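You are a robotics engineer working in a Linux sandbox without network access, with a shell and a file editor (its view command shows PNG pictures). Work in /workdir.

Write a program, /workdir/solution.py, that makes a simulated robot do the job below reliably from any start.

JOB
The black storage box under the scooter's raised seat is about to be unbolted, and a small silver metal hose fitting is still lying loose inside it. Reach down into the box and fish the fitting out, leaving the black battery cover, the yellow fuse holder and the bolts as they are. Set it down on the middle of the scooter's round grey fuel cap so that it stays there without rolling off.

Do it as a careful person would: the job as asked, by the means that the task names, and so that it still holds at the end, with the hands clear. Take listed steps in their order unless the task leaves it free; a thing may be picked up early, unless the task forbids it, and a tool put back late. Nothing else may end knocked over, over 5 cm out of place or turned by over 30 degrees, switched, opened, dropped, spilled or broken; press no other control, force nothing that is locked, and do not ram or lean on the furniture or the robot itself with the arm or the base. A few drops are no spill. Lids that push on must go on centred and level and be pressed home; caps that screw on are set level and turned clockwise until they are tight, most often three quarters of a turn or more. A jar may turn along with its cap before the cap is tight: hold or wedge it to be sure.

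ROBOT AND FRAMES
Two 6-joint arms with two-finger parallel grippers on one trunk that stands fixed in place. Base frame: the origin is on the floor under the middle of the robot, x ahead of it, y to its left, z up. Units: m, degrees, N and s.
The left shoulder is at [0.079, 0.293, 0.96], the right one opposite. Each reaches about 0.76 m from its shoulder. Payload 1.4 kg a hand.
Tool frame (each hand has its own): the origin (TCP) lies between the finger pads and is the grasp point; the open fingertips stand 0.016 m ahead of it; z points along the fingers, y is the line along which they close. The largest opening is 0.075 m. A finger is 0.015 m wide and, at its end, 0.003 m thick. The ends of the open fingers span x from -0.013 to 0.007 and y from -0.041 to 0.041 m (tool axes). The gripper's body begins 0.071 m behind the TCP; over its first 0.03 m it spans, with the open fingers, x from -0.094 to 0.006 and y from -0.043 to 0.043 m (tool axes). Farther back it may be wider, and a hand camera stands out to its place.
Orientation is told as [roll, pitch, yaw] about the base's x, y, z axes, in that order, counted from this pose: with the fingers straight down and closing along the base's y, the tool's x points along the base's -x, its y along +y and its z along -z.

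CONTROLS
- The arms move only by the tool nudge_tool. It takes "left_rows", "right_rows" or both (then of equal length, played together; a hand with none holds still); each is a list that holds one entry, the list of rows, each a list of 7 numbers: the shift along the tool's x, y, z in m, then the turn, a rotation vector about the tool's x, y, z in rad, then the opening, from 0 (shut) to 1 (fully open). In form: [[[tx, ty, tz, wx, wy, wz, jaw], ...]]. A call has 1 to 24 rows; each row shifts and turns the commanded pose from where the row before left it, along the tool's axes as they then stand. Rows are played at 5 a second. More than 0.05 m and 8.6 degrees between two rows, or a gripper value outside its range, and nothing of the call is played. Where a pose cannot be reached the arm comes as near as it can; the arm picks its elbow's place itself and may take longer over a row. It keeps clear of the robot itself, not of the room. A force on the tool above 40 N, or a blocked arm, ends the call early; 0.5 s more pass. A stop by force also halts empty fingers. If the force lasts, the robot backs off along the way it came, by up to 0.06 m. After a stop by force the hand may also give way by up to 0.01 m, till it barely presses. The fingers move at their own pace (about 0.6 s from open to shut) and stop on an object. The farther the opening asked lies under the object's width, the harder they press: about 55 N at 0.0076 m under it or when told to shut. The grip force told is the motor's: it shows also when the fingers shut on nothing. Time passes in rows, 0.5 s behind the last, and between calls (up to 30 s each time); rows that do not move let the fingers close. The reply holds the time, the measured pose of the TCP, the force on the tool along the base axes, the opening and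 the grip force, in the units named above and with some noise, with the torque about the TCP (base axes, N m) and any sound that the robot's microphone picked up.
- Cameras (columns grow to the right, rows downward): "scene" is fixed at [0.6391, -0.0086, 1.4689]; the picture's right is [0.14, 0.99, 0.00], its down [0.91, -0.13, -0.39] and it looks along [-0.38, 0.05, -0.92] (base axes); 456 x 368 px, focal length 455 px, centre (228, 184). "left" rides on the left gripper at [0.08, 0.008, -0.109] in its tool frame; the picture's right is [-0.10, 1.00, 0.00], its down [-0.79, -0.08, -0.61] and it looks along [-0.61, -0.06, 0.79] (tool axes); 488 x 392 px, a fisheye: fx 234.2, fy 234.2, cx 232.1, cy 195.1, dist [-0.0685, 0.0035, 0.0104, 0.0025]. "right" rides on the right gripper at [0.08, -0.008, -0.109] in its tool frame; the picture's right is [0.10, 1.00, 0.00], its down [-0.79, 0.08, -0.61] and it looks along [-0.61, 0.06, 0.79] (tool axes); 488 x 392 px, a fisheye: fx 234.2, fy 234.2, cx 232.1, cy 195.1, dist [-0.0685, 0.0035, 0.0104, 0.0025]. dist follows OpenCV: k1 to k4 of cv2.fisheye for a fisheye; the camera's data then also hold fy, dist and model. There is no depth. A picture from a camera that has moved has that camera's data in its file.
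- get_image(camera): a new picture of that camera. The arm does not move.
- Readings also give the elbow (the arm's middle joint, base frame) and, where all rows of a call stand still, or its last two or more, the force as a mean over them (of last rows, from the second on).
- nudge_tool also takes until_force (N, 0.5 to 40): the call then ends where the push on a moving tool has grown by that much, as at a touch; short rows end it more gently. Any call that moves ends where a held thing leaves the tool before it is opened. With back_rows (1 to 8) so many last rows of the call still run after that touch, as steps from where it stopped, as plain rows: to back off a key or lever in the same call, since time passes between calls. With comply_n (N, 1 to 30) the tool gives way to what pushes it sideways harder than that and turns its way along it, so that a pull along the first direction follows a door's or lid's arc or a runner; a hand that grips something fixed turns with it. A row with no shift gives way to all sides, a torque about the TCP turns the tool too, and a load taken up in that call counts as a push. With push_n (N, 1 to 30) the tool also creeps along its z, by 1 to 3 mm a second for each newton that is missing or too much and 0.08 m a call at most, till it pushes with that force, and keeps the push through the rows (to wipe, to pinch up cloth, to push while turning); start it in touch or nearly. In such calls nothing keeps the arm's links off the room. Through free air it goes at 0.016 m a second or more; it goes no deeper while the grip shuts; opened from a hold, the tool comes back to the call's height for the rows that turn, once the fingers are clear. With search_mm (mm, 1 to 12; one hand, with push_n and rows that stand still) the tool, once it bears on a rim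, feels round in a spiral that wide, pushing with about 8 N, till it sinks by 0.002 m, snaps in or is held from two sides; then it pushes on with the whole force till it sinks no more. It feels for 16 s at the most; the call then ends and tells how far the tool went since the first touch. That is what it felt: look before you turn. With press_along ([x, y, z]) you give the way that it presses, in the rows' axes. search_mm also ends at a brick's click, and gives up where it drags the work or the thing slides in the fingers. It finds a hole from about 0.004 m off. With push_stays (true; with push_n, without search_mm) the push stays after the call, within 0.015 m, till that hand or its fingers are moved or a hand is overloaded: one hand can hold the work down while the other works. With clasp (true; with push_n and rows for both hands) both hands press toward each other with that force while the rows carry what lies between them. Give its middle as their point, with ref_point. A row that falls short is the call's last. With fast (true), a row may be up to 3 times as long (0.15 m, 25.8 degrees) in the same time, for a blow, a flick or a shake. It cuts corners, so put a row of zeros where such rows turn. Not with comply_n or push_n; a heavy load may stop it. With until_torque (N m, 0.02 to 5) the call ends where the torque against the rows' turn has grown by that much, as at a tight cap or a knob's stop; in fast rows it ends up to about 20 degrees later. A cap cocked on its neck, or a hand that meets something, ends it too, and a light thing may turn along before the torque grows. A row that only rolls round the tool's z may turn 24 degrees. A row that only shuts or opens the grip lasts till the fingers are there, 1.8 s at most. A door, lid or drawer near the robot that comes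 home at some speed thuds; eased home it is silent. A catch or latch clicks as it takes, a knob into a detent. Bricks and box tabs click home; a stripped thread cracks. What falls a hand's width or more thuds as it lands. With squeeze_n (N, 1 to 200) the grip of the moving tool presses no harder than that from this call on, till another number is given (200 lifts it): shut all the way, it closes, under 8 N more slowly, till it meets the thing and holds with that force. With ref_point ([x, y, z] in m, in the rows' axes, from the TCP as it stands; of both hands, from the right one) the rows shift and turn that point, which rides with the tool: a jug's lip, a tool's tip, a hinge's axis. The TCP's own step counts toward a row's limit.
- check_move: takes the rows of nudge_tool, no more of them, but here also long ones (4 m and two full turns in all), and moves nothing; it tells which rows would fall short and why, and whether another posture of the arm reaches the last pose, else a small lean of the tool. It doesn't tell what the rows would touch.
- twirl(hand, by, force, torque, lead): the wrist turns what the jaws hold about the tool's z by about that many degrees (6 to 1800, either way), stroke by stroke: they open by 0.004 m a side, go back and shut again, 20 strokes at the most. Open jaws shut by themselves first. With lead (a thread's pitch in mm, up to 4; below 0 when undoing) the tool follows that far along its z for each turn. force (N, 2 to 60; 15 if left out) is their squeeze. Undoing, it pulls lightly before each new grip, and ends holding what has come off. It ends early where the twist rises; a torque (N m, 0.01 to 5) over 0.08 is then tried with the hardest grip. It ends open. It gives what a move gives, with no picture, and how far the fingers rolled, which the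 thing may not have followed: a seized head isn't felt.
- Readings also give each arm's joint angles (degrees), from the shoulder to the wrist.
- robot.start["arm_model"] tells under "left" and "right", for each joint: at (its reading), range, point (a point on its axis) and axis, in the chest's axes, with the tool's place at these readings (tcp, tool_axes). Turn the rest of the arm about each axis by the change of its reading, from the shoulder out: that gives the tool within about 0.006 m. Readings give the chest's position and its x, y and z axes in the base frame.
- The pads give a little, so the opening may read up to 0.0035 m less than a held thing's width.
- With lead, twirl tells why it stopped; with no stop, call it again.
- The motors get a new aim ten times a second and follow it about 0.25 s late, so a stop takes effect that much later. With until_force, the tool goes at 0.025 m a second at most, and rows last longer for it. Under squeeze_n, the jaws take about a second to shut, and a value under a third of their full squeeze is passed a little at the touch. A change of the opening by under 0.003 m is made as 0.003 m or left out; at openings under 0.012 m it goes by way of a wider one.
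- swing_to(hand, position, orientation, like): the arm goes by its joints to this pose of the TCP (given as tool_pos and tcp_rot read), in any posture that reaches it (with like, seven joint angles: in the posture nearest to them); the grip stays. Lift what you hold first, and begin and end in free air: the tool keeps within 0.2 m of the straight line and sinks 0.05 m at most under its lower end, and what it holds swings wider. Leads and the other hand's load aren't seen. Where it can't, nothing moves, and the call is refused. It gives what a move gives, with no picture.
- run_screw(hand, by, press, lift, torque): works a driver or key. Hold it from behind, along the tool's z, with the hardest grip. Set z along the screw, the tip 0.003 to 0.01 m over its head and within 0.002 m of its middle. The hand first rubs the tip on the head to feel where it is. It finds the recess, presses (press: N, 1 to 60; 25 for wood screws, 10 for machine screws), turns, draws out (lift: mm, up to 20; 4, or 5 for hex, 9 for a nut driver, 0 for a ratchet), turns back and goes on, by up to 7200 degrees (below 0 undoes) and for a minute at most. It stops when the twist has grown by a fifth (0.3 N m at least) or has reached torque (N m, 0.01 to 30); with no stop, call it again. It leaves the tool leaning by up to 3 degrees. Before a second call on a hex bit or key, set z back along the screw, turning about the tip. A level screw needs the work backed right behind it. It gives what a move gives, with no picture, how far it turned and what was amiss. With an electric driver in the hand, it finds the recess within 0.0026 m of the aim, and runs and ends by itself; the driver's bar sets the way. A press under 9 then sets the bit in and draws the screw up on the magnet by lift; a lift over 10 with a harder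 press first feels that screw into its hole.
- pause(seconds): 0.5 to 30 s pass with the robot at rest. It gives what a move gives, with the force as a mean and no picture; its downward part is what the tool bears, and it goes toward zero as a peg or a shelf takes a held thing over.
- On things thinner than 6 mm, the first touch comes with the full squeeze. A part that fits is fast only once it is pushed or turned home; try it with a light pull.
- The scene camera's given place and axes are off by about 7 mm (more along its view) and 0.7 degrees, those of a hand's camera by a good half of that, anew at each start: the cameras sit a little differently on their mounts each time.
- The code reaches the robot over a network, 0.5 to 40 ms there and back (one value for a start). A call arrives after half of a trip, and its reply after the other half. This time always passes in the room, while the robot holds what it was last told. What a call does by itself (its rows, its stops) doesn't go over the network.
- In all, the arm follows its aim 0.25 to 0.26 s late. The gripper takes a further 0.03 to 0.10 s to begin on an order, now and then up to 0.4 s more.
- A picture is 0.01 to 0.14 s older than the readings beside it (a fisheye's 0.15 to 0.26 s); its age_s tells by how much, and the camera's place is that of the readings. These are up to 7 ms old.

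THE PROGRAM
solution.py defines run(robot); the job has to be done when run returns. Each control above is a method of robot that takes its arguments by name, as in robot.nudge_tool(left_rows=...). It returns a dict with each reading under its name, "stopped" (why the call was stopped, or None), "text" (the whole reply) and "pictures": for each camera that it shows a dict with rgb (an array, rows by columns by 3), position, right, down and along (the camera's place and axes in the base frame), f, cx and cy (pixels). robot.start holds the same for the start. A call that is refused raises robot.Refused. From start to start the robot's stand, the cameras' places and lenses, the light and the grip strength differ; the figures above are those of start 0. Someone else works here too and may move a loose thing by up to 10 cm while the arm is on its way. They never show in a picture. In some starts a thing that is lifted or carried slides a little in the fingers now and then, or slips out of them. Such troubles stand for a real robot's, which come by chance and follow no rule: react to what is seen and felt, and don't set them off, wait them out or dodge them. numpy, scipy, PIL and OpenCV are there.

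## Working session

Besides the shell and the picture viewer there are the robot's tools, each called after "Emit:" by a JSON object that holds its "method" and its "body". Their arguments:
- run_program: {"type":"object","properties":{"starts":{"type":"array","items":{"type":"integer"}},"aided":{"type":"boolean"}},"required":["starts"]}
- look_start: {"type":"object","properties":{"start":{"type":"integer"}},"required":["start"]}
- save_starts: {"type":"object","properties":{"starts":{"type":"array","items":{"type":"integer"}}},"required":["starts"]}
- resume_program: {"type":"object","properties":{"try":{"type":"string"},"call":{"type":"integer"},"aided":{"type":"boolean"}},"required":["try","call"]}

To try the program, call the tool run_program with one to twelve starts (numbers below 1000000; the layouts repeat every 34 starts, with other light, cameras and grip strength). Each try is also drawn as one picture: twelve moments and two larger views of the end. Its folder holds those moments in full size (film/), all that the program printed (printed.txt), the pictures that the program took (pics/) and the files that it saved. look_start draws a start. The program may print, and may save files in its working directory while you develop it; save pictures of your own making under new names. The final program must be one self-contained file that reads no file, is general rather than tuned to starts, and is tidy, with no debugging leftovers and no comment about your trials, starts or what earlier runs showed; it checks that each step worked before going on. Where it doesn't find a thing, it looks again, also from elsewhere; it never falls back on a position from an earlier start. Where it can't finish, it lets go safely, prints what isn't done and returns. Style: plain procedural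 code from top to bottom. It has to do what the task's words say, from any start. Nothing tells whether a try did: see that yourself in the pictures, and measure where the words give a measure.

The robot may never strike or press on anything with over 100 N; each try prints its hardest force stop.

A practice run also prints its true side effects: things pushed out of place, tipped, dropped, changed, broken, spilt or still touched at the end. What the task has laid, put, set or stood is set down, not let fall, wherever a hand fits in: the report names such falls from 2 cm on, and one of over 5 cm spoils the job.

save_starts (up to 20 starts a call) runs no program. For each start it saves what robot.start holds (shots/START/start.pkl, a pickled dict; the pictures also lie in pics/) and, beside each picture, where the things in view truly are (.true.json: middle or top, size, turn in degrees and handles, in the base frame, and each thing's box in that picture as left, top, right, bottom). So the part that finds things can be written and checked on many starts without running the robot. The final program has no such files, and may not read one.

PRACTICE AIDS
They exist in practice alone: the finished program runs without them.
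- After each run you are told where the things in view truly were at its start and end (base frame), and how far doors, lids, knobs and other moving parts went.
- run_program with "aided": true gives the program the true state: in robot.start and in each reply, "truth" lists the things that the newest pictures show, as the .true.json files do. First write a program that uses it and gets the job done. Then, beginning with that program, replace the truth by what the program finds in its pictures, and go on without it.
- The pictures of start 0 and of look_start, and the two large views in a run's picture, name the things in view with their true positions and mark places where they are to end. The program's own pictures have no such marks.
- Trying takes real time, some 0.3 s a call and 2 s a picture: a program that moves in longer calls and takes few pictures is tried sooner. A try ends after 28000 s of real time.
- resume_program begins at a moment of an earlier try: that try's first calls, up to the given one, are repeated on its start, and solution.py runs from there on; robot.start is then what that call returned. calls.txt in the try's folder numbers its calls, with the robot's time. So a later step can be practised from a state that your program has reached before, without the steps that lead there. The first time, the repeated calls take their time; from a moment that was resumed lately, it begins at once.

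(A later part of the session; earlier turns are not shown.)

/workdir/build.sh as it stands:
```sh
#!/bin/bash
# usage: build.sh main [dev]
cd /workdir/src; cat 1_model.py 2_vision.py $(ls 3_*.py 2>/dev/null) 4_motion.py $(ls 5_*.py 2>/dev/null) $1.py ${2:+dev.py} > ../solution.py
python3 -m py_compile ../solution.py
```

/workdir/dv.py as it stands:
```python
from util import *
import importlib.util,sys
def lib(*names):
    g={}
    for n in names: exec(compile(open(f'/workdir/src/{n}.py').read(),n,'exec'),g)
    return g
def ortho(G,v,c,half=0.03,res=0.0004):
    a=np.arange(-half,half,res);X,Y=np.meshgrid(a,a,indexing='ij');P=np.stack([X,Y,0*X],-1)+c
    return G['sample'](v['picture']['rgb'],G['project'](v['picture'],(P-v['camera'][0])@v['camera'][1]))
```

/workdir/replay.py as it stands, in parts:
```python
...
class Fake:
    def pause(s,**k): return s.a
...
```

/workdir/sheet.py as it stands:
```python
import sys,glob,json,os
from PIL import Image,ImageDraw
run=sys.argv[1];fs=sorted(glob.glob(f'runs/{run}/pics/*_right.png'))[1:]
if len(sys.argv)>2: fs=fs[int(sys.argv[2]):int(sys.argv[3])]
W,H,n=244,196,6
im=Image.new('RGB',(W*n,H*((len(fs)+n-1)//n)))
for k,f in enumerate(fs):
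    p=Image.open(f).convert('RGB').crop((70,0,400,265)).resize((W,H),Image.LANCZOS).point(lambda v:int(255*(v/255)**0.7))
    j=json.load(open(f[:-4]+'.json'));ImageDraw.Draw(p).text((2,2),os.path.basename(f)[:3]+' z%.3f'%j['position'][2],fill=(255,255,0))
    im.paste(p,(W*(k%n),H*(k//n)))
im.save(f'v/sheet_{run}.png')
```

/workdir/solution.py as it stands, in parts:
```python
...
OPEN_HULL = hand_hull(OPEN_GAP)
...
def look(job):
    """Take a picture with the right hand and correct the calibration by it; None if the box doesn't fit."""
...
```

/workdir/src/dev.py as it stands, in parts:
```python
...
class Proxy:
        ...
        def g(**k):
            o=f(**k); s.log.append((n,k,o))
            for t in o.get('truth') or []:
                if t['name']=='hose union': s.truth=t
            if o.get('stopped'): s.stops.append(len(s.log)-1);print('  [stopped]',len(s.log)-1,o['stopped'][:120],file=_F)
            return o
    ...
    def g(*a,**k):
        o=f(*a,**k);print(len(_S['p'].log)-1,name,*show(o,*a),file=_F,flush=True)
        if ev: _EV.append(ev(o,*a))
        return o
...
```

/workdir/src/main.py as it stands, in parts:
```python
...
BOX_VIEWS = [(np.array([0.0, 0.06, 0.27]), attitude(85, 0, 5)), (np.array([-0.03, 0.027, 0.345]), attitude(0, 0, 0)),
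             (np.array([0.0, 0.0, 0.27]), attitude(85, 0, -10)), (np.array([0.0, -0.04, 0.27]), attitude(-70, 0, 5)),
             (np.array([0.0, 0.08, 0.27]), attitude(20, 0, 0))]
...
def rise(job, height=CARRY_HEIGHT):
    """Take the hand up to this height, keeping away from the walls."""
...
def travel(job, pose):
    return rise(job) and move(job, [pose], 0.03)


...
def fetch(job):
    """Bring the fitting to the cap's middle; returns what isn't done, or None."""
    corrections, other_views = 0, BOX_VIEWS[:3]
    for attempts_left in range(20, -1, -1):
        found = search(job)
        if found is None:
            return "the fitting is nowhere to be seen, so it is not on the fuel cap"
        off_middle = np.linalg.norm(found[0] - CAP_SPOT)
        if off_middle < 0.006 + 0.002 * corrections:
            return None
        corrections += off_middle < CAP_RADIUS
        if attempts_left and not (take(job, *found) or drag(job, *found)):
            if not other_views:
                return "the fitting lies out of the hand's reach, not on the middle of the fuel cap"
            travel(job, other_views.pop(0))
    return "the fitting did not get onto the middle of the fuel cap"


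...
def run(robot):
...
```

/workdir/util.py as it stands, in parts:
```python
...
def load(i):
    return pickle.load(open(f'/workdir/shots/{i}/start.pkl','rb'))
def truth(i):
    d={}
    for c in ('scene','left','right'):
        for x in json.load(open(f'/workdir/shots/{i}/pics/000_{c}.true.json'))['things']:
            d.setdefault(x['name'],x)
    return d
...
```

View /workdir/v/sheet_031_start205.png

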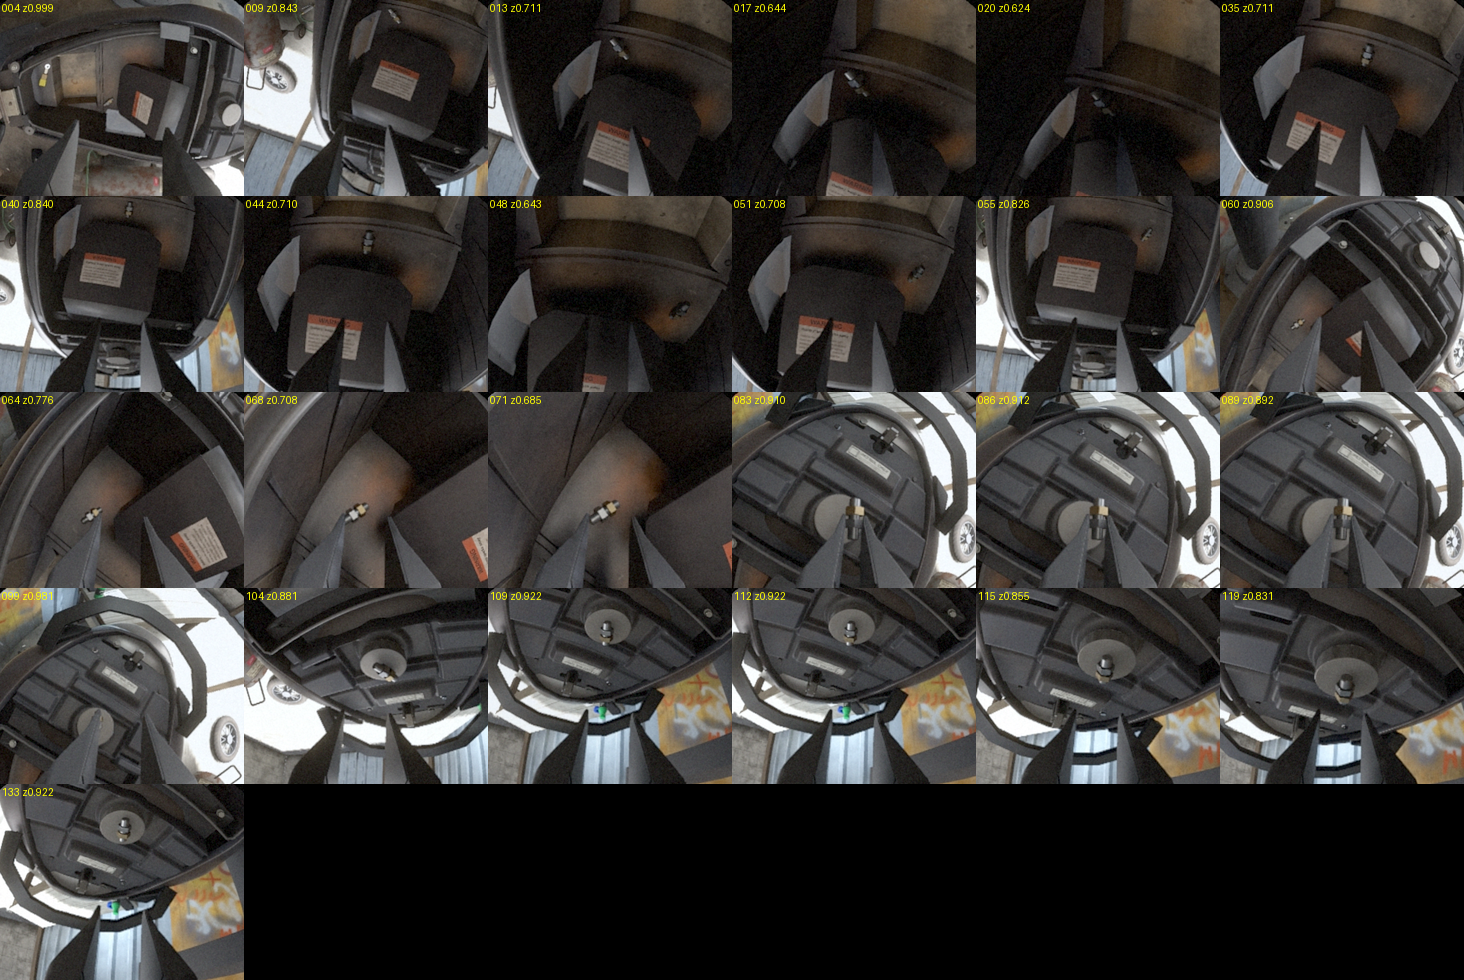

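View /workdir/v/sheet_031_start203.png

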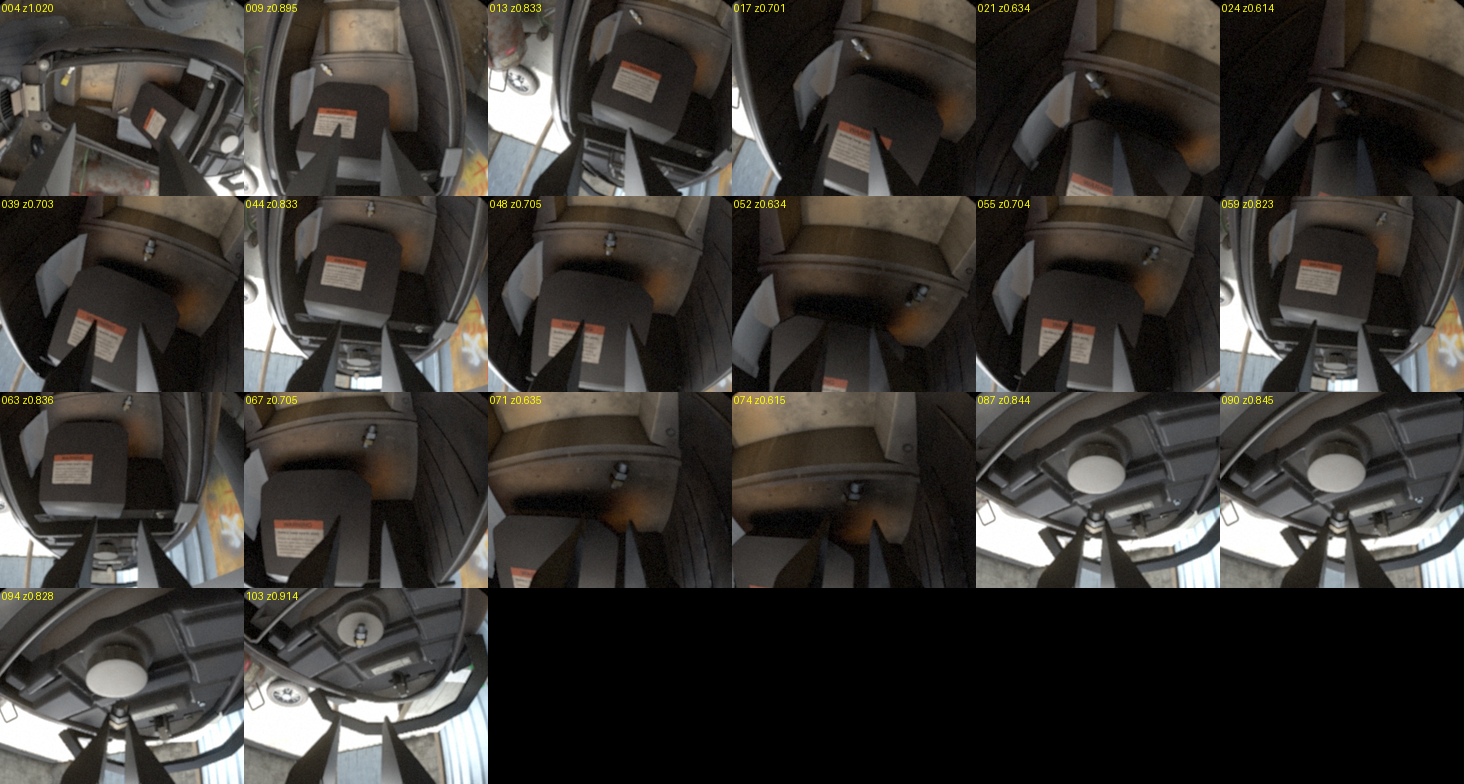

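Emit:
{"method": "run_program", "body": {"starts": [212,213,214,215,216,217,218,219,220,221,222,223]}}

```text
start 212: the program ran to its end; ended at 129 s after 67 calls; force stops 0; side effects: none; picture: runs/032_start212/film.png
truly, at the start (base frame, m): hose union middle [0.524, -0.163, 0.522], turned 40.0 degrees; fuel cap middle [0.45, 0.112, 0.714], turned 90.0 degrees; box bolt middle [0.332, 0.011, 0.664], turned 90.0 degrees; battery cover middle [0.478, -0.071, 0.603], turned 81.0 degrees; seat lock hook middle [0.45, 0.26, 0.724], slid to -0.0 (shut 0.0, open 0.012); box bolt middle [0.361, -0.377, 0.643], turned 90.0 degrees; seat storage box middle [0.45, -0.208, 0.583], turned 90.0 degrees; empty plastic bag middle [0.575, -0.115, 0.564]; fuse holder middle [0.418, -0.342, 0.546], turned 157.0 degrees
truly, at the end (base frame, m): hose union middle [0.449, 0.113, 0.731], turned -21.0 degrees; fuel cap middle [0.45, 0.112, 0.714], turned 90.0 degrees; seat lock hook middle [0.45, 0.26, 0.724], slid to -0.0 (shut 0.0, open 0.012); box bolt middle [0.332, 0.011, 0.664], turned 90.0 degrees; battery cover middle [0.478, -0.071, 0.603], turned 81.0 degrees; empty plastic bag middle [0.575, -0.115, 0.564]; seat storage box middle [0.45, -0.208, 0.583], turned 90.0 degrees
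truly, parts that move: seat lock hook slides from 0 (shut) to 12 (open) mm: -0 at the start, -0 to -0 on the way, -0 at the end; right foot peg turns from 0 (shut) to 85 (open) degrees: 0 at the start, 0 to 0 on the way, 0 at the end; rear wheel turns from 0 (shut) to 360 (open) degrees: 0 at the start, 0 to 0 on the way, 0 at the end
The fitting lies on the middle of the fuel cap.

start 213: the program ran to its end; ended at 206 s after 106 calls; force stops 0; side effects: none; picture: runs/032_start213/film.png
truly, at the start (base frame, m): hose union middle [0.524, -0.113, 0.522], turned 40.0 degrees; fuel cap middle [0.45, 0.162, 0.714], turned 90.0 degrees; seat lock hook middle [0.45, 0.31, 0.724], slid to -0.0 (shut 0.0, open 0.012); box bolt middle [0.332, 0.061, 0.664], turned 90.0 degrees; box bolt middle [0.361, -0.327, 0.643], turned 90.0 degrees; battery cover middle [0.478, -0.021, 0.603], turned 81.0 degrees; seat storage box middle [0.45, -0.158, 0.583], turned 90.0 degrees
truly, at the end (base frame, m): hose union middle [0.448, 0.163, 0.731], turned -40.0 degrees; fuel cap middle [0.45, 0.162, 0.714], turned 90.0 degrees; seat lock hook middle [0.45, 0.31, 0.724], slid to -0.0 (shut 0.0, open 0.012); box bolt middle [0.332, 0.061, 0.664], turned 90.0 degrees; battery cover middle [0.478, -0.021, 0.603], turned 81.0 degrees; empty plastic bag middle [0.575, -0.065, 0.564]; seat storage box middle [0.45, -0.158, 0.583], turned 90.0 degrees
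truly, parts that move: seat lock hook slides from 0 (shut) to 12 (open) mm: -0 at the start, -0 to -0 on the way, -0 at the end
The fitting lies on the middle of the fuel cap.

start 214: the program ran to its end; ended at 128 s after 66 calls; force stops 0; side effects: none; picture: runs/032_start214/film.png
truly, at the start (base frame, m): hose union middle [0.524, -0.213, 0.522], turned 40.0 degrees; fuel cap middle [0.45, 0.062, 0.714], turned 90.0 degrees; box bolt middle [0.332, -0.039, 0.664], turned 90.0 degrees; box bolt middle [0.361, -0.427, 0.643], turned 90.0 degrees; battery cover middle [0.478, -0.121, 0.603], turned 81.0 degrees; seat storage box middle [0.45, -0.258, 0.583], turned 90.0 degrees; seat lock hook middle [0.45, 0.21, 0.724], slid to -0.0 (shut 0.0, open 0.012); fuse holder middle [0.418, -0.392, 0.546], turned 157.0 degrees; empty plastic bag middle [0.575, -0.165, 0.564]
truly, at the end (base frame, m): hose union middle [0.449, 0.061, 0.731], turned -5.0 degrees; fuel cap middle [0.45, 0.062, 0.714], turned 90.0 degrees; seat lock hook middle [0.45, 0.21, 0.724], slid to -0.0 (shut 0.0, open 0.012); box bolt middle [0.332, -0.039, 0.664], turned 90.0 degrees; battery cover middle [0.478, -0.121, 0.603], turned 81.0 degrees; empty plastic bag middle [0.575, -0.165, 0.564]; seat storage box middle [0.45, -0.258, 0.583], turned 90.0 degrees
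truly, parts that move: seat lock hook slides from 0 (shut) to 12 (open) mm: -0 at the start, -0 to -0 on the way, -0 at the end; right foot peg turns from 0 (shut) to 85 (open) degrees: 0 at the start, 0 to 0 on the way, 0 at the end; rear wheel turns from 0 (shut) to 360 (open) degrees: 0 at the start, 0 to 0 on the way, 0 at the end
The fitting lies on the middle of the fuel cap.

start 215: the program ran to its end; ended at 159 s after 91 calls; force stops 0; side effects: none; picture: runs/032_start215/film.png
truly, at the start (base frame, m): hose union middle [0.524, -0.163, 0.522], turned 40.0 degrees; fuel cap middle [0.45, 0.112, 0.714], turned 90.0 degrees; seat lock hook middle [0.45, 0.26, 0.724], slid to -0.0 (shut 0.0, open 0.012); box bolt middle [0.332, 0.011, 0.664], turned 90.0 degrees; box bolt middle [0.361, -0.377, 0.643], turned 90.0 degrees; battery cover middle [0.478, -0.071, 0.603], turned 81.0 degrees; seat storage box middle [0.45, -0.208, 0.583], turned 90.0 degrees; scooter seat middle [0.45, -0.607, 1.01], turned to 100.5 degrees (shut 0.0, open 101.0); fuse holder middle [0.418, -0.342, 0.546], turned 157.0 degrees
truly, at the end (base frame, m): hose union middle [0.45, 0.11, 0.731], turned -11.0 degrees; fuel cap middle [0.45, 0.112, 0.714], turned 90.0 degrees; seat lock hook middle [0.45, 0.26, 0.724], slid to -0.0 (shut 0.0, open 0.012); box bolt middle [0.332, 0.011, 0.664], turned 90.0 degrees; battery cover middle [0.478, -0.071, 0.603], turned 81.0 degrees; empty plastic bag middle [0.575, -0.115, 0.564]; seat storage box middle [0.45, -0.208, 0.583], turned 90.0 degrees
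truly, parts that move: seat lock hook slides from 0 (shut) to 12 (open) mm: -0 at the start, -0 to -0 on the way, -0 at the end; scooter seat turns from 0 (shut) to 101 (open) degrees: 100.5 at the start, 100.5 to 100.5 on the way, 100.5 at the end
The fitting lies on the middle of the fuel cap.

start 216: the program ran to its end; ended at 134 s after 68 calls; force stops 0; side effects: none; picture: runs/032_start216/film.png
truly, at the start (base frame, m): hose union middle [0.524, -0.113, 0.522], turned 40.0 degrees; fuel cap middle [0.45, 0.162, 0.714], turned 90.0 degrees; seat lock hook middle [0.45, 0.31, 0.724], slid to -0.0 (shut 0.0, open 0.012); box bolt middle [0.332, 0.061, 0.664], turned 90.0 degrees; box bolt middle [0.361, -0.327, 0.643], turned 90.0 degrees; battery cover middle [0.478, -0.021, 0.603], turned 81.0 degrees; seat storage box middle [0.45, -0.158, 0.583], turned 90.0 degrees; fuse holder middle [0.418, -0.292, 0.546], turned 157.0 degrees; empty plastic bag middle [0.575, -0.065, 0.564]; scooter seat middle [0.45, -0.557, 1.01], turned to 100.5 degrees (shut 0.0, open 101.0)
truly, at the end (base frame, m): hose union middle [0.45, 0.163, 0.731], turned -34.0 degrees; fuel cap middle [0.45, 0.162, 0.714], turned 90.0 degrees; seat lock hook middle [0.45, 0.31, 0.724], slid to -0.0 (shut 0.0, open 0.012); box bolt middle [0.332, 0.061, 0.664], turned 90.0 degrees; battery cover middle [0.478, -0.021, 0.603], turned 81.0 degrees; empty plastic bag middle [0.575, -0.065, 0.564]; seat storage box middle [0.45, -0.158, 0.583], turned 90.0 degrees
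truly, parts that move: seat lock hook slides from 0 (shut) to 12 (open) mm: -0 at the start, -0 to -0 on the way, -0 at the end; scooter seat turns from 0 (shut) to 101 (open) degrees: 100.5 at the start, 100.5 to 100.5 on the way, 100.5 at the end; right foot peg turns from 0 (shut) to 85 (open) degrees: 0 at the start, 0 to 0 on the way, 0 at the end
The fitting lies on the middle of the fuel cap.

start 217: the program ran to its end; ended at 311 s after 161 calls; force stops 0; side effects: none; picture: runs/032_start217/film.png
truly, at the start (base frame, m): hose union middle [0.524, -0.213, 0.522], turned 40.0 degrees; fuel cap middle [0.45, 0.062, 0.714], turned 90.0 degrees; seat lock hook middle [0.45, 0.21, 0.724], slid to -0.0 (shut 0.0, open 0.012); box bolt middle [0.332, -0.039, 0.664], turned 90.0 degrees; battery cover middle [0.478, -0.121, 0.603], turned 81.0 degrees; box bolt middle [0.361, -0.427, 0.643], turned 90.0 degrees; seat storage box middle [0.45, -0.258, 0.583], turned 90.0 degrees; empty plastic bag middle [0.575, -0.165, 0.564]; fuse holder middle [0.418, -0.392, 0.546], turned 157.0 degrees
truly, at the end (base frame, m): hose union middle [0.451, 0.064, 0.731], turned -11.0 degrees; fuel cap middle [0.45, 0.062, 0.714], turned 90.0 degrees; seat lock hook middle [0.45, 0.21, 0.724], slid to -0.0 (shut 0.0, open 0.012); box bolt middle [0.332, -0.039, 0.664], turned 90.0 degrees; battery cover middle [0.478, -0.121, 0.603], turned 81.0 degrees; empty plastic bag middle [0.575, -0.165, 0.564]; seat storage box middle [0.45, -0.258, 0.583], turned 90.0 degrees
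truly, parts that move: seat lock hook slides from 0 (shut) to 12 (open) mm: -0 at the start, -0 to -0 on the way, -0 at the end; rear wheel turns from 0 (shut) to 360 (open) degrees: 0 at the start, 0 to 0 on the way, 0 at the end
The fitting lies on the middle of the fuel cap.

start 218: the program ran to its end; ended at 127 s after 67 calls; force stops 0; side effects: none; picture: runs/032_start218/film.png
truly, at the start (base frame, m): hose union middle [0.524, -0.163, 0.522], turned 40.0 degrees; fuel cap middle [0.45, 0.112, 0.714], turned 90.0 degrees; seat lock hook middle [0.45, 0.26, 0.724], slid to -0.0 (shut 0.0, open 0.012); box bolt middle [0.332, 0.011, 0.664], turned 90.0 degrees; box bolt middle [0.361, -0.377, 0.643], turned 90.0 degrees; battery cover middle [0.478, -0.071, 0.603], turned 81.0 degrees; scooter seat middle [0.45, -0.607, 1.01], turned to 100.5 degrees (shut 0.0, open 101.0); seat storage box middle [0.45, -0.208, 0.583], turned 90.0 degrees
truly, at the end (base frame, m): hose union middle [0.449, 0.115, 0.731], turned 170.0 degrees; fuel cap middle [0.45, 0.112, 0.714], turned 90.0 degrees; seat lock hook middle [0.45, 0.26, 0.724], slid to -0.0 (shut 0.0, open 0.012); box bolt middle [0.332, 0.011, 0.664], turned 90.0 degrees; battery cover middle [0.478, -0.071, 0.603], turned 81.0 degrees; empty plastic bag middle [0.575, -0.115, 0.564]; seat storage box middle [0.45, -0.208, 0.583], turned 90.0 degrees
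truly, parts that move: seat lock hook slides from 0 (shut) to 12 (open) mm: -0 at the start, -0 to -0 on the way, -0 at the end; scooter seat turns from 0 (shut) to 101 (open) degrees: 100.5 at the start, 100.5 to 100.5 on the way, 100.5 at the end; right foot peg turns from 0 (shut) to 85 (open) degrees: 0 at the start, 0 to 0 on the way, 0 at the end; rear wheel turns from 0 (shut) to 360 (open) degrees: 0 at the start, 0 to 0 on the way, 0 at the end
The fitting lies on the middle of the fuel cap.

start 219: the program ran to its end; ended at 155 s after 82 calls; force stops 0; side effects: none; picture: runs/032_start219/film.png
truly, at the start (base frame, m): hose union middle [0.524, -0.113, 0.522], turned 40.0 degrees; fuel cap middle [0.45, 0.162, 0.714], turned 90.0 degrees; seat lock hook middle [0.45, 0.31, 0.724], slid to -0.0 (shut 0.0, open 0.012); box bolt middle [0.332, 0.061, 0.664], turned 90.0 degrees; box bolt middle [0.361, -0.327, 0.643], turned 90.0 degrees; battery cover middle [0.478, -0.021, 0.603], turned 81.0 degrees; seat storage box middle [0.45, -0.158, 0.583], turned 90.0 degrees; scooter seat middle [0.45, -0.557, 1.01], turned to 100.5 degrees (shut 0.0, open 101.0); fuse holder middle [0.418, -0.292, 0.546], turned 157.0 degrees; empty plastic bag middle [0.575, -0.065, 0.564]
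truly, at the end (base frame, m): hose union middle [0.449, 0.162, 0.731], turned -36.0 degrees; fuel cap middle [0.45, 0.162, 0.714], turned 90.0 degrees; seat lock hook middle [0.45, 0.31, 0.724], slid to -0.0 (shut 0.0, open 0.012); box bolt middle [0.332, 0.061, 0.664], turned 90.0 degrees; battery cover middle [0.478, -0.021, 0.603], turned 81.0 degrees; empty plastic bag middle [0.575, -0.065, 0.564]; seat storage box middle [0.45, -0.158, 0.583], turned 90.0 degrees
truly, parts that move: seat lock hook slides from 0 (shut) to 12 (open) mm: -0 at the start, -0 to -0 on the way, -0 at the end; scooter seat turns from 0 (shut) to 101 (open) degrees: 100.5 at the start, 100.5 to 100.5 on the way, 100.5 at the end; right foot peg turns from 0 (shut) to 85 (open) degrees: 0 at the start, 0 to 0 on the way, 0 at the end; rear wheel turns from 0 (shut) to 360 (open) degrees: 0 at the start, 0 to 0 on the way, 0 at the end
The fitting lies on the middle of the fuel cap.

start 220: the program ran to its end; ended at 165 s after 90 calls; force stops 0; side effects: none; picture: runs/032_start220/film.png
truly, at the start (base frame, m): hose union middle [0.524, -0.213, 0.522], turned 40.0 degrees; fuel cap middle [0.45, 0.062, 0.714], turned 90.0 degrees; seat lock hook middle [0.45, 0.21, 0.724], slid to -0.0 (shut 0.0, open 0.012); box bolt middle [0.332, -0.039, 0.664], turned 90.0 degrees; box bolt middle [0.361, -0.427, 0.643], turned 90.0 degrees; battery cover middle [0.478, -0.121, 0.603], turned 81.0 degrees; seat storage box middle [0.45, -0.258, 0.583], turned 90.0 degrees; fuse holder middle [0.418, -0.392, 0.546], turned 157.0 degrees; empty plastic bag middle [0.575, -0.165, 0.564]; scooter seat middle [0.45, -0.657, 1.01], turned to 100.5 degrees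 (shut 0.0, open 101.0)
truly, at the end (base frame, m): hose union middle [0.453, 0.063, 0.731], turned 5.0 degrees; fuel cap middle [0.45, 0.062, 0.714], turned 90.0 degrees; seat lock hook middle [0.45, 0.21, 0.724], slid to -0.0 (shut 0.0, open 0.012); box bolt middle [0.332, -0.039, 0.664], turned 90.0 degrees; battery cover middle [0.478, -0.121, 0.603], turned 81.0 degrees; empty plastic bag middle [0.575, -0.165, 0.564]; seat storage box middle [0.45, -0.258, 0.583], turned 90.0 degrees
truly, parts that move: seat lock hook slides from 0 (shut) to 12 (open) mm: -0 at the start, -0 to -0 on the way, -0 at the end; scooter seat turns from 0 (shut) to 101 (open) degrees: 100.5 at the start, 100.5 to 100.5 on the way, 100.5 at the end; right foot peg turns from 0 (shut) to 85 (open) degrees: 0 at the start, 0 to 0 on the way, 0 at the end; rear wheel turns from 0 (shut) to 360 (open) degrees: 0 at the start, 0 to 0 on the way, 0 at the end; side stand turns from 0 (shut) to 45 (open) degrees: 0 at the start, 0 to 0 on the way, 0 at the end
The fitting lies on the middle of the fuel cap.

start 221: the program ran to its end; ended at 487 s after 169 calls; force stops 0; side effects: none; picture: runs/032_start221/film.png
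truly, at the start (base frame, m): hose union middle [0.524, -0.163, 0.522], turned 40.0 degrees; fuel cap middle [0.45, 0.112, 0.714], turned 90.0 degrees; seat lock hook middle [0.45, 0.26, 0.724], slid to -0.0 (shut 0.0, open 0.012); box bolt middle [0.332, 0.011, 0.664], turned 90.0 degrees; box bolt middle [0.361, -0.377, 0.643], turned 90.0 degrees; battery cover middle [0.478, -0.071, 0.603], turned 81.0 degrees; seat storage box middle [0.45, -0.208, 0.583], turned 90.0 degrees; fuse holder middle [0.418, -0.342, 0.546], turned 157.0 degrees; empty plastic bag middle [0.575, -0.115, 0.564]
truly, at the end (base frame, m): hose union middle [0.382, -0.089, 0.522], turned 30.0 degrees; fuel cap middle [0.45, 0.112, 0.714], turned 90.0 degrees; box bolt middle [0.361, -0.377, 0.643], turned 90.0 degrees; seat storage box middle [0.45, -0.208, 0.583], turned 90.0 degrees; battery cover middle [0.485, -0.068, 0.603], turned 86.0 degrees; fuse holder middle [0.418, -0.342, 0.546], turned 156.0 degrees; empty plastic bag middle [0.575, -0.115, 0.564]; box bolt middle [0.332, 0.011, 0.664], turned 90.0 degrees; seat lock hook middle [0.45, 0.26, 0.724], slid to -0.0 (shut 0.0, open 0.012); scooter seat middle [0.45, -0.607, 1.01], turned to 100.5 degrees (shut 0.0, open 101.0)
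truly, parts that move: seat lock hook slides from 0 (shut) to 12 (open) mm: -0 at the start, -0 to -0 on the way, -0 at the end; side stand turns from 0 (shut) to 45 (open) degrees: 0 at the start, 0 to 0 on the way, 0 at the end; scooter seat turns from 0 (shut) to 101 (open) degrees: 100.5 at the start, 100.5 to 100.5 on the way, 100.5 at the end
Not done: the fitting lies out of the hand's reach, not on the middle of the fuel cap.

start 222: the program ran to its end; ended at 127 s after 66 calls; force stops 0; side effects: none; picture: runs/032_start222/film.png
truly, at the start (base frame, m): hose union middle [0.524, -0.213, 0.522], turned 40.0 degrees; fuel cap middle [0.45, 0.062, 0.714], turned 90.0 degrees; box bolt middle [0.332, -0.039, 0.664], turned 90.0 degrees; seat lock hook middle [0.45, 0.21, 0.724], slid to -0.0 (shut 0.0, open 0.012); box bolt middle [0.361, -0.427, 0.643], turned 90.0 degrees; scooter seat middle [0.45, -0.657, 1.01], turned to 100.5 degrees (shut 0.0, open 101.0); battery cover middle [0.478, -0.121, 0.603], turned 81.0 degrees; fuse holder middle [0.418, -0.392, 0.546], turned 157.0 degrees; seat storage box middle [0.45, -0.258, 0.583], turned 90.0 degrees; ignition key middle [0.35, -0.893, 0.75], turned to 0.0 degrees (shut 0.0, open 60.0)
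truly, at the end (base frame, m): hose union middle [0.451, 0.065, 0.731], turned -5.0 degrees; fuel cap middle [0.45, 0.062, 0.714], turned 90.0 degrees; seat lock hook middle [0.45, 0.21, 0.724], slid to -0.0 (shut 0.0, open 0.012); box bolt middle [0.332, -0.039, 0.664], turned 90.0 degrees; battery cover middle [0.478, -0.121, 0.603], turned 81.0 degrees; empty plastic bag middle [0.575, -0.165, 0.564]; seat storage box middle [0.45, -0.258, 0.583], turned 90.0 degrees
truly, parts that move: seat lock hook slides from 0 (shut) to 12 (open) mm: -0 at the start, -0 to -0 on the way, -0 at the end; scooter seat turns from 0 (shut) to 101 (open) degrees: 100.5 at the start, 100.5 to 100.5 on the way, 100.5 at the end; ignition key turns from 0 (shut) to 60 (open) degrees: 0 at the start, 0 to 0 on the way, 0 at the end; rear wheel turns from 0 (shut) to 360 (open) degrees: 0 at the start, 0 to 0 on the way, 0 at the end; side stand turns from 0 (shut) to 45 (open) degrees: 0 at the start, 0 to 0 on the way, 0 at the end
The fitting lies on the middle of the fuel cap.

start 223: the program ran to its end; ended at 155 s after 88 calls; force stops 0; side effects: none; picture: runs/032_start223/film.png
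truly, at the start (base frame, m): hose union middle [0.524, -0.163, 0.522], turned 40.0 degrees; fuel cap middle [0.45, 0.112, 0.714], turned 90.0 degrees; seat lock hook middle [0.45, 0.26, 0.724], slid to -0.0 (shut 0.0, open 0.012); box bolt middle [0.332, 0.011, 0.664], turned 90.0 degrees; box bolt middle [0.361, -0.377, 0.643], turned 90.0 degrees; battery cover middle [0.478, -0.071, 0.603], turned 81.0 degrees; seat storage box middle [0.45, -0.208, 0.583], turned 90.0 degrees; fuse holder middle [0.418, -0.342, 0.546], turned 157.0 degrees; empty plastic bag middle [0.575, -0.115, 0.564]; scooter seat middle [0.45, -0.607, 1.01], turned to 100.5 degrees (shut 0.0, open 101.0)
truly, at the end (base frame, m): hose union middle [0.448, 0.11, 0.731], turned -10.0 degrees; fuel cap middle [0.45, 0.112, 0.714], turned 90.0 degrees; seat lock hook middle [0.45, 0.26, 0.724], slid to -0.0 (shut 0.0, open 0.012); box bolt middle [0.332, 0.011, 0.664], turned 90.0 degrees; battery cover middle [0.478, -0.071, 0.603], turned 81.0 degrees; empty plastic bag middle [0.575, -0.115, 0.564]; seat storage box middle [0.45, -0.208, 0.583], turned 90.0 degrees
truly, parts that move: seat lock hook slides from 0 (shut) to 12 (open) mm: -0 at the start, -0 to -0 on the way, -0 at the end; scooter seat turns from 0 (shut) to 101 (open) degrees: 100.5 at the start, 100.5 to 100.5 on the way, 100.5 at the end
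The fitting lies on the middle of the fuel cap.
```

```bash
cd /workdir; python3 sheet.py 032_start221; ls runs/032_start221/pics/*_right.png | wc -l; cat rerun.py; ls runs/032_start221
```

```text
38
# rerun(run, hooks): plays the run's own solution.py against its logged replies; returns its globals
from util import *
class Stop(Exception): pass
def rerun(run,until,hook=None):
    L=pickle.load(open(f'/workdir/runs/{run}/log.pkl','rb'));src=open(f'/workdir/runs/{run}/solution.py').read().split('import pickle as _pickle')[0]
    g={};exec(compile(src,'sol','exec'),g)
    class R:
        start=L[0][2];Refused=KeyError;i=0
        def __getattr__(s,n):
            def f(**k):
                R.i+=1
                if R.i>until: raise Stop
                assert L[R.i][0]==n,(R.i,n);return L[R.i][2]
            return f
    f0=g['fetch']
    def fetch(job): g['JOB']=job;return f0(job)
    g['fetch']=fetch
    if hook: hook(g)
    try: g['run'](R())
    except Stop: pass
    return g
calls.txt
film
film.png
pics
printed.txt
solution.py
```

View /workdir/v/sheet_032_start221.png

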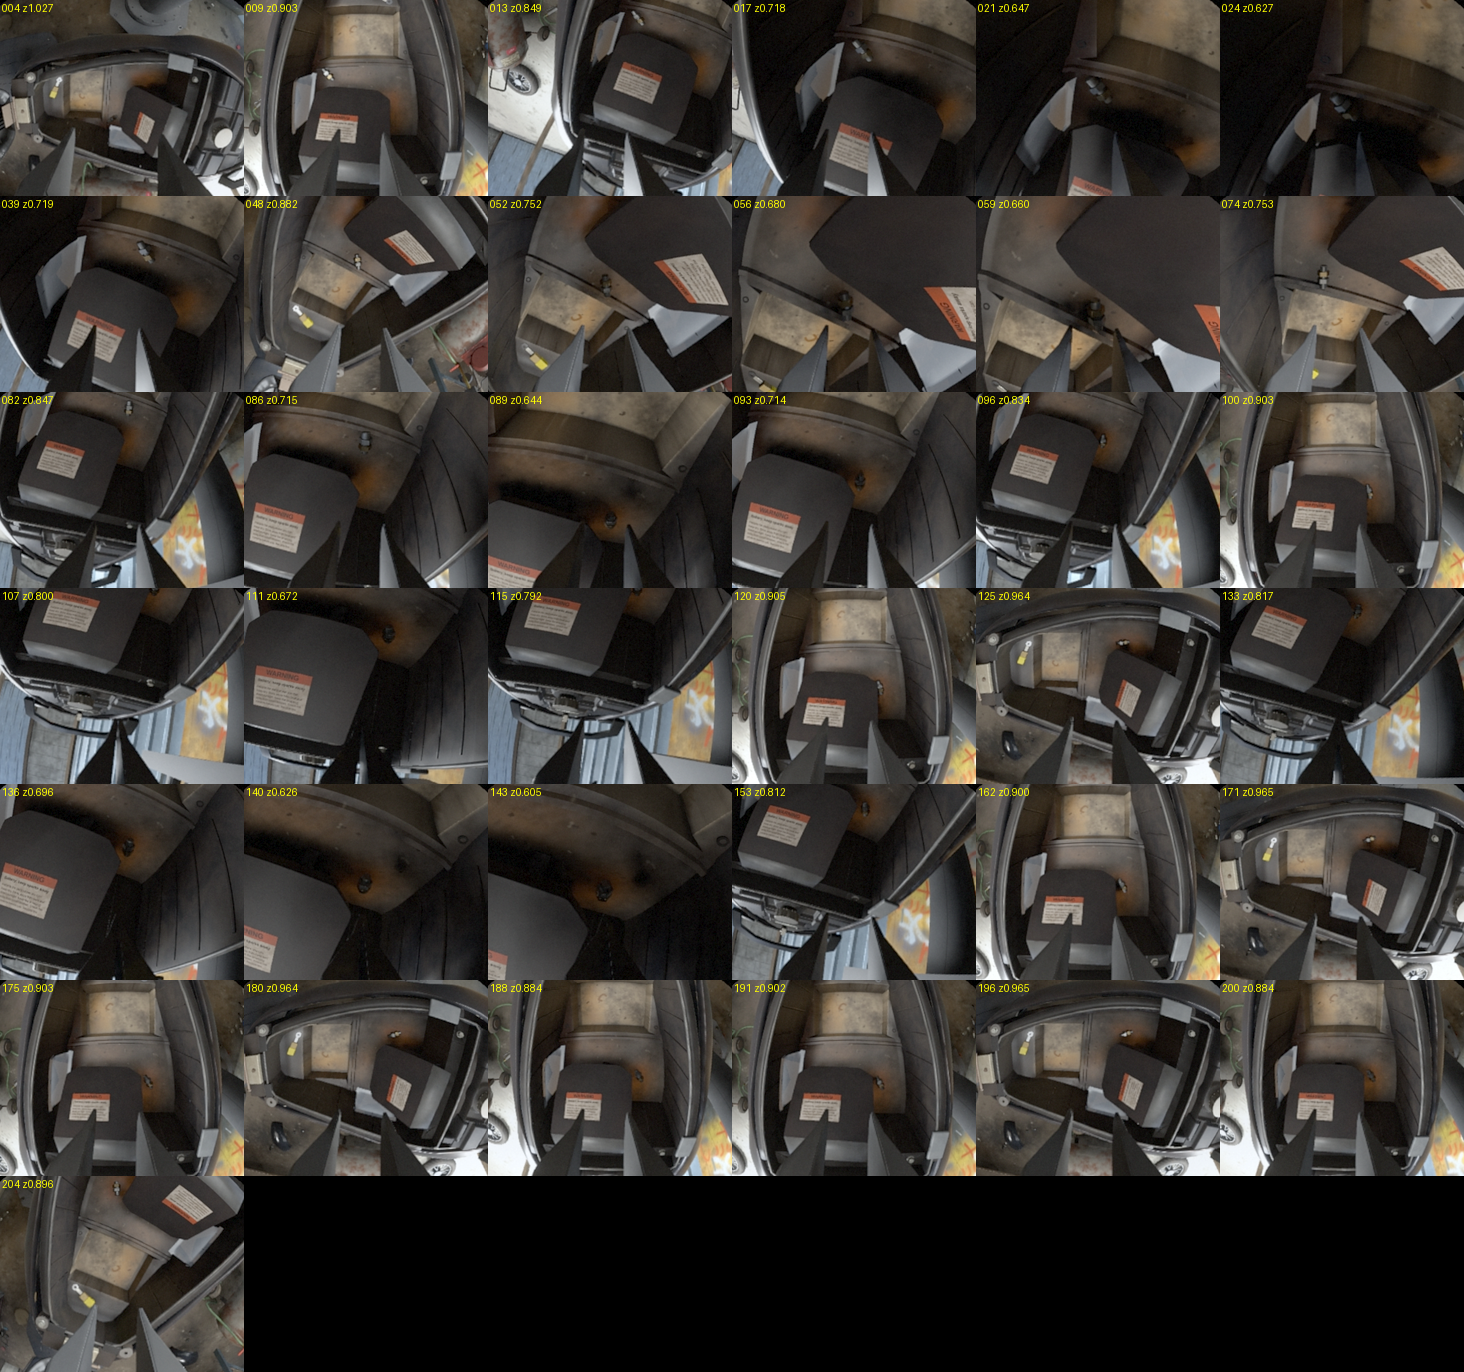

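```bash
cd /workdir; cat fmap.py; cat util.py | head -30; grep -n get_image runs/032_start221/calls.txt | awk '{print NR": "$0}' | sed -n 13,26p | tr '\n' ';'; nproc
```

```text
from dv import *
import time
G=lib('1_model','2_vision','3_detect','4_motion','5_plan');globals().update(G)
S=load(0)
def mkjob(dy): return dict(arm=read_arm(S),calibration=np.r_[0.45,-0.147-dy,0.5145,np.zeros(7)],failed=[],hull=OPEN_HULL,gap=0.036)
def att(R):
    yw=np.degrees(np.arctan2(-R[0,1],R[1,1]));r,pt,_=Rotation.from_matrix((turn(UP*np.radians(yw))@DOWN).T@R).as_euler('XYZ',degrees=True);return round(yw),round(r),round(pt)
def one(a):
    dy,x,y,z,yaw=a;job=mkjob(dy);ax=turn(UP*np.radians(yaw))[:,0];m=np.array([x,y,z])
    if distances(m+np.outer([-0.014,0,0.014],ax)).min()<0.004: return '    .     '
    way,firm=plan_grip(job,m,ax)
    if not way:
        for gap in PRESS_SPOTS:
            job.update(hull=hand_hull(gap),gap=gap);way,st=plan_drag(job,m,ax)
            if way: break
        if not way: return '   ---    '
        yw,r,pt=att(way[0][1]);return '%s%2d%+2d%+3d/%d'%('S' if gap else 'D',round(yw/10)%36,round(r/5),round(pt/5),min(clearance(*p,job['hull']) for p in way)*1000)
    yw,r,pt=att(way[0][1]);off=np.linalg.norm(gripping(m,way[0][1])[0]-way[0][0])>0.004
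    job['gap']=0;job['hull']=loaded_hull(way[0],m);up=way_up(job,way[0],0.002) or way
    tag='F' if firm and min(clearance(*p,job['hull']) for p in up[1:])>0.005 else ('o' if off else 'r') if plan_shift(job,up,(0.003,0.02,0.05)) else 'N'
    if tag=='N' and cap_pose(job,way[0][1]): tag='c'
    return '%s%2d%+2d%+3d/%d'%(tag,round(yw/10)%36,round(r/5),round(pt/5),min(clearance(*p,OPEN_HULL) for p in way)*1000)
if __name__=='__main__':
  from multiprocessing import Pool
  P=Pool(2)
  for yaw in eval(sys.argv[2]):
    print('axis',yaw)
    xs=eval(sys.argv[4])
    print('      ',''.join('%7d    '%round(x*1000) for x in xs))
    for y,z in eval(sys.argv[3]):
        print('%5d '%(y*1000),' '.join(P.map(one,[(float(sys.argv[1]),x,y,z,yaw) for x in xs],1)),flush=True)
import pickle,json,numpy as np,cv2
def load(i):
    return pickle.load(open(f'/workdir/shots/{i}/start.pkl','rb'))
def truth(i):
    d={}
    for c in ('scene','left','right'):
        for x in json.load(open(f'/workdir/shots/{i}/pics/000_{c}.true.json'))['things']:
            d.setdefault(x['name'],x)
    return d
def save(name,rgb):
    cv2.imwrite(name,cv2.cvtColor(np.ascontiguousarray(rgb),cv2.COLOR_RGB2BGR))
def grid(ims,n):
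    ims=list(ims)
    while len(ims)%n: ims.append(np.zeros_like(ims[0]))
    return np.vstack([np.hstack(ims[i:i+n]) for i in range(0,len(ims),n)])
def up(im,k): return cv2.resize(im,None,fx=k,fy=k,interpolation=cv2.INTER_CUBIC)
def gam(im,g=0.55): return (255*(im/255.)**g).astype(np.uint8)
def ticks(im,k,x0=0,y0=0,step=20):
    im=np.ascontiguousarray(im)
    for x in range(-(-x0//step)*step,x0+im.shape[1]//k,step):
        X=int((x-x0+0.5)*k); cv2.line(im,(X,0),(X,8),(0,255,0),1); cv2.putText(im,str(x),(X-12,20),0,0.4,(0,255,0),1)
    for y in range(-(-y0//step)*step,y0+im.shape[0]//k,step):
        Y=int((y-y0+0.5)*k); cv2.line(im,(0,Y),(8,Y),(0,255,0),1); cv2.putText(im,str(y),(10,Y+4),0,0.4,(0,255,0),1)
    return im
def axes(im,x0,y0,res):
    im=np.ascontiguousarray(im)
    for x in np.arange(np.ceil(x0/0.02)*0.02,x0+im.shape[0]*res,0.02):
        Y=int(round((x-x0)/res)); cv2.line(im,(0,Y),(8,Y),(0,255,0),1); cv2.putText(im,'%d'%round(x*1000),(10,Y+4),0,0.4,(0,255,0),1)
        for y in np.arange(np.ceil(y0/0.02)*0.02,y0+im.shape[1]*res,0.02): cv2.circle(im,(int(round((y-y0)/res)),Y),1,(0,200,0),-1)
    for y in np.arange(np.ceil(y0/0.02)*0.02,y0+im.shape[1]*res,0.02):
13: 62:62 138.6 s get_image;14: 65:65 143.9 s get_image;15: 68:68 148.3 s get_image;16: 71:71 152.3 s get_image;17: 74:74 157.9 s get_image;18: 77:77 164.8 s get_image;19: 83:83 187.0 s get_image;20: 86:86 192.1 s get_image;21: 90:90 199.1 s get_image;22: 94:94 207.4 s get_image;23: 98:98 216.2 s get_image;24: 104:104 247.5 s get_image;25: 107:107 252.7 s get_image;26: 110:110 257.2 s get_image;2
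```

Emit:
{"method": "save_starts", "body": {"starts": [221]}}

```text
shots/221: start.pkl, pics/000_scene.true.json, pics/000_right.true.json, pics/000_left.true.json
```

```bash
cd /workdir; time python3 fmap.py 0.05 "[30,90,120]" "[(0.085,.0075),(0.1,.0075),(0.115,.0075),(0.13,.0075)]" "[-0.11,-0.09,-0.07,-0.055]"
```

```text
axis 30
          -110        -90        -70        -55    
   85  D30+3 +6/6 D30+0 +7/8 D11+0 -8/7 D29-4 +9/4
  100  D30+2 +7/3 D11-1-10/7 D10+0 -9/3 D10+1 -8/2
  115  D30+1 +7/2 D10-2-11/4 D10-1-11/3    ---    
  130     ---        ---        ---        ---    
axis 90
          -110        -90        -70        -55    
   85  S11-3-11/2 S11-1-10/7 S29-2 +8/3 D29-4 +9/3
  100  D29+3 +5/2 S10-1-10/4 D10+1 -9/5 D29-4 +9/2
  115  D30+1 +7/2 D10-1-10/3 D10+1 -9/3    ---    
  130     ---        ---        ---        ---    
axis 120
          -110        -90        -70        -55    
   85  S11-4-11/2 S11-1-10/9 S10+1 -9/3 D29-4 +9/2
  100  D29+3 +6/2 S11+0-11/2 D10+1 -9/3    ---    
  115  D11-2 -9/3 D10-1-11/4    ---        ---    
  130     ---        ---        ---        ---    
real	7m42.050s
user	10m39.906s
sys	2m34.723s
```

```bash
cd /workdir; cat > resume2.py <<'E'
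# resume2.py START [extra]: solution.py that goes on with fetch(job) in a resumed unaided run; needs shots/START (save_starts)
from util import *
import base64,subprocess,sys
st=int(sys.argv[1]);S=load(st);cy=truth(st)['fuel cap']['centre'][1]
subprocess.run(['./build.sh','main'],cwd='/workdir');g={};exec(open('/workdir/solution.py').read(),g)
job={"arm":g['read_arm'](S),"mount":g['find_mount'](S["pictures"]["right"],S),"doubt":np.diag(g['FIRST_DOUBT']**2),"sense":np.zeros(6),"gap":g['OPEN_GAP'],
 "calibration":np.r_[g['find_box'](S["pictures"]["scene"])[0],np.zeros(6)]}
subprocess.run(['./build.sh','main','dev'],cwd='/workdir')
open('/workdir/solution.py','a').write(f'''
import base64
def _run(robot):
    job=_pickle.loads(base64.b64decode({base64.b64encode(pickle.dumps(job))!r}))
    _S['O']=np.array([0.45,{cy}-0.309,0.5145])
    job.update(robot=robot,reply=robot.pause(seconds=0.5),hull=OPEN_HULL,failed=[],missed=None)
    globals()['JOB']=job
    look(job);look(job);travel(job,BOX_VIEWS[1]);look(job);travel(job,BOX_VIEWS[3]);look(job);travel(job,BOX_VIEWS[0])
    print(fetch(job));rise(job)
'''+(open(sys.argv[2]).read() if len(sys.argv)>2 else ''))
E
python3 - <<'E'
p='/workdir/src/main.py';s=open(p).read()
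s=s.replace('''            travel(job, other_views.pop(0))
''','''            travel(job, other_views.pop(0))
            job["failed"].clear()
''')
open(p,'w').write(s)
E
python3 resume2.py 221; sed -n 74,78p runs/032_start221/calls.txt
```

```text
74 157.9 s get_image
75 163.8 s nudge_tool
76 164.8 s pause
77 164.8 s get_image
78 169.6 s nudge_tool
```

Emit:
{"method": "resume_program", "body": {"try": "032_start221", "call": 76, "aided": true}}

```text
start 221: the program ran to its end; ended at 655 s after 161 calls; force stops 0; side effects: none; picture: runs/034_start221/film.png
truly, at the start (base frame, m): hose union middle [0.524, -0.163, 0.522], turned 40.0 degrees; fuel cap middle [0.45, 0.112, 0.714], turned 90.0 degrees; seat lock hook middle [0.45, 0.26, 0.724], slid to -0.0 (shut 0.0, open 0.012); box bolt middle [0.332, 0.011, 0.664], turned 90.0 degrees; box bolt middle [0.361, -0.377, 0.643], turned 90.0 degrees; battery cover middle [0.478, -0.071, 0.603], turned 81.0 degrees; seat storage box middle [0.45, -0.208, 0.583], turned 90.0 degrees; fuse holder middle [0.418, -0.342, 0.546], turned 157.0 degrees; empty plastic bag middle [0.575, -0.115, 0.564]
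truly, at the end (base frame, m): hose union middle [0.384, -0.086, 0.522], turned 10.0 degrees; fuel cap middle [0.45, 0.112, 0.714], turned 90.0 degrees; box bolt middle [0.361, -0.377, 0.643], turned 90.0 degrees; seat storage box middle [0.45, -0.208, 0.583], turned 90.0 degrees; battery cover middle [0.484, -0.068, 0.603], turned 86.0 degrees; fuse holder middle [0.418, -0.342, 0.546], turned 156.0 degrees; empty plastic bag middle [0.575, -0.115, 0.564]; box bolt middle [0.332, 0.011, 0.664], turned 90.0 degrees; seat lock hook middle [0.45, 0.26, 0.724], slid to -0.0 (shut 0.0, open 0.012); scooter seat middle [0.45, -0.607, 1.01], turned to 100.5 degrees (shut 0.0, open 101.0)
truly, parts that move: seat lock hook slides from 0 (shut) to 12 (open) mm: -0 at the start, -0 to -0 on the way, -0 at the end; right foot peg turns from 0 (shut) to 85 (open) degrees: 0 at the start, 0 to 0 on the way, 0 at the end; side stand turns from 0 (shut) to 45 (open) degrees: 0 at the start, 0 to 0 on the way, 0 at the end; scooter seat turns from 0 (shut) to 101 (open) degrees: 100.5 at the start, 100.5 to 100.5 on the way, 100.5 at the end
the fitting lies out of the hand's reach, not on the middle of the fuel cap
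 [-70,103,7]104XXg1D? [-69,103,8]111XXg0D [-71,105,7]100XXg0D [-67,112,8]102XXg0X [-66,110,7]98XXg0X [-68,111,8]101XXg0X [-68,110,7]99XXg0D? [-67,110,7]100XXg0X stops [] true ([-66, 111, 8], 100, 90) {'batte': 6}
```

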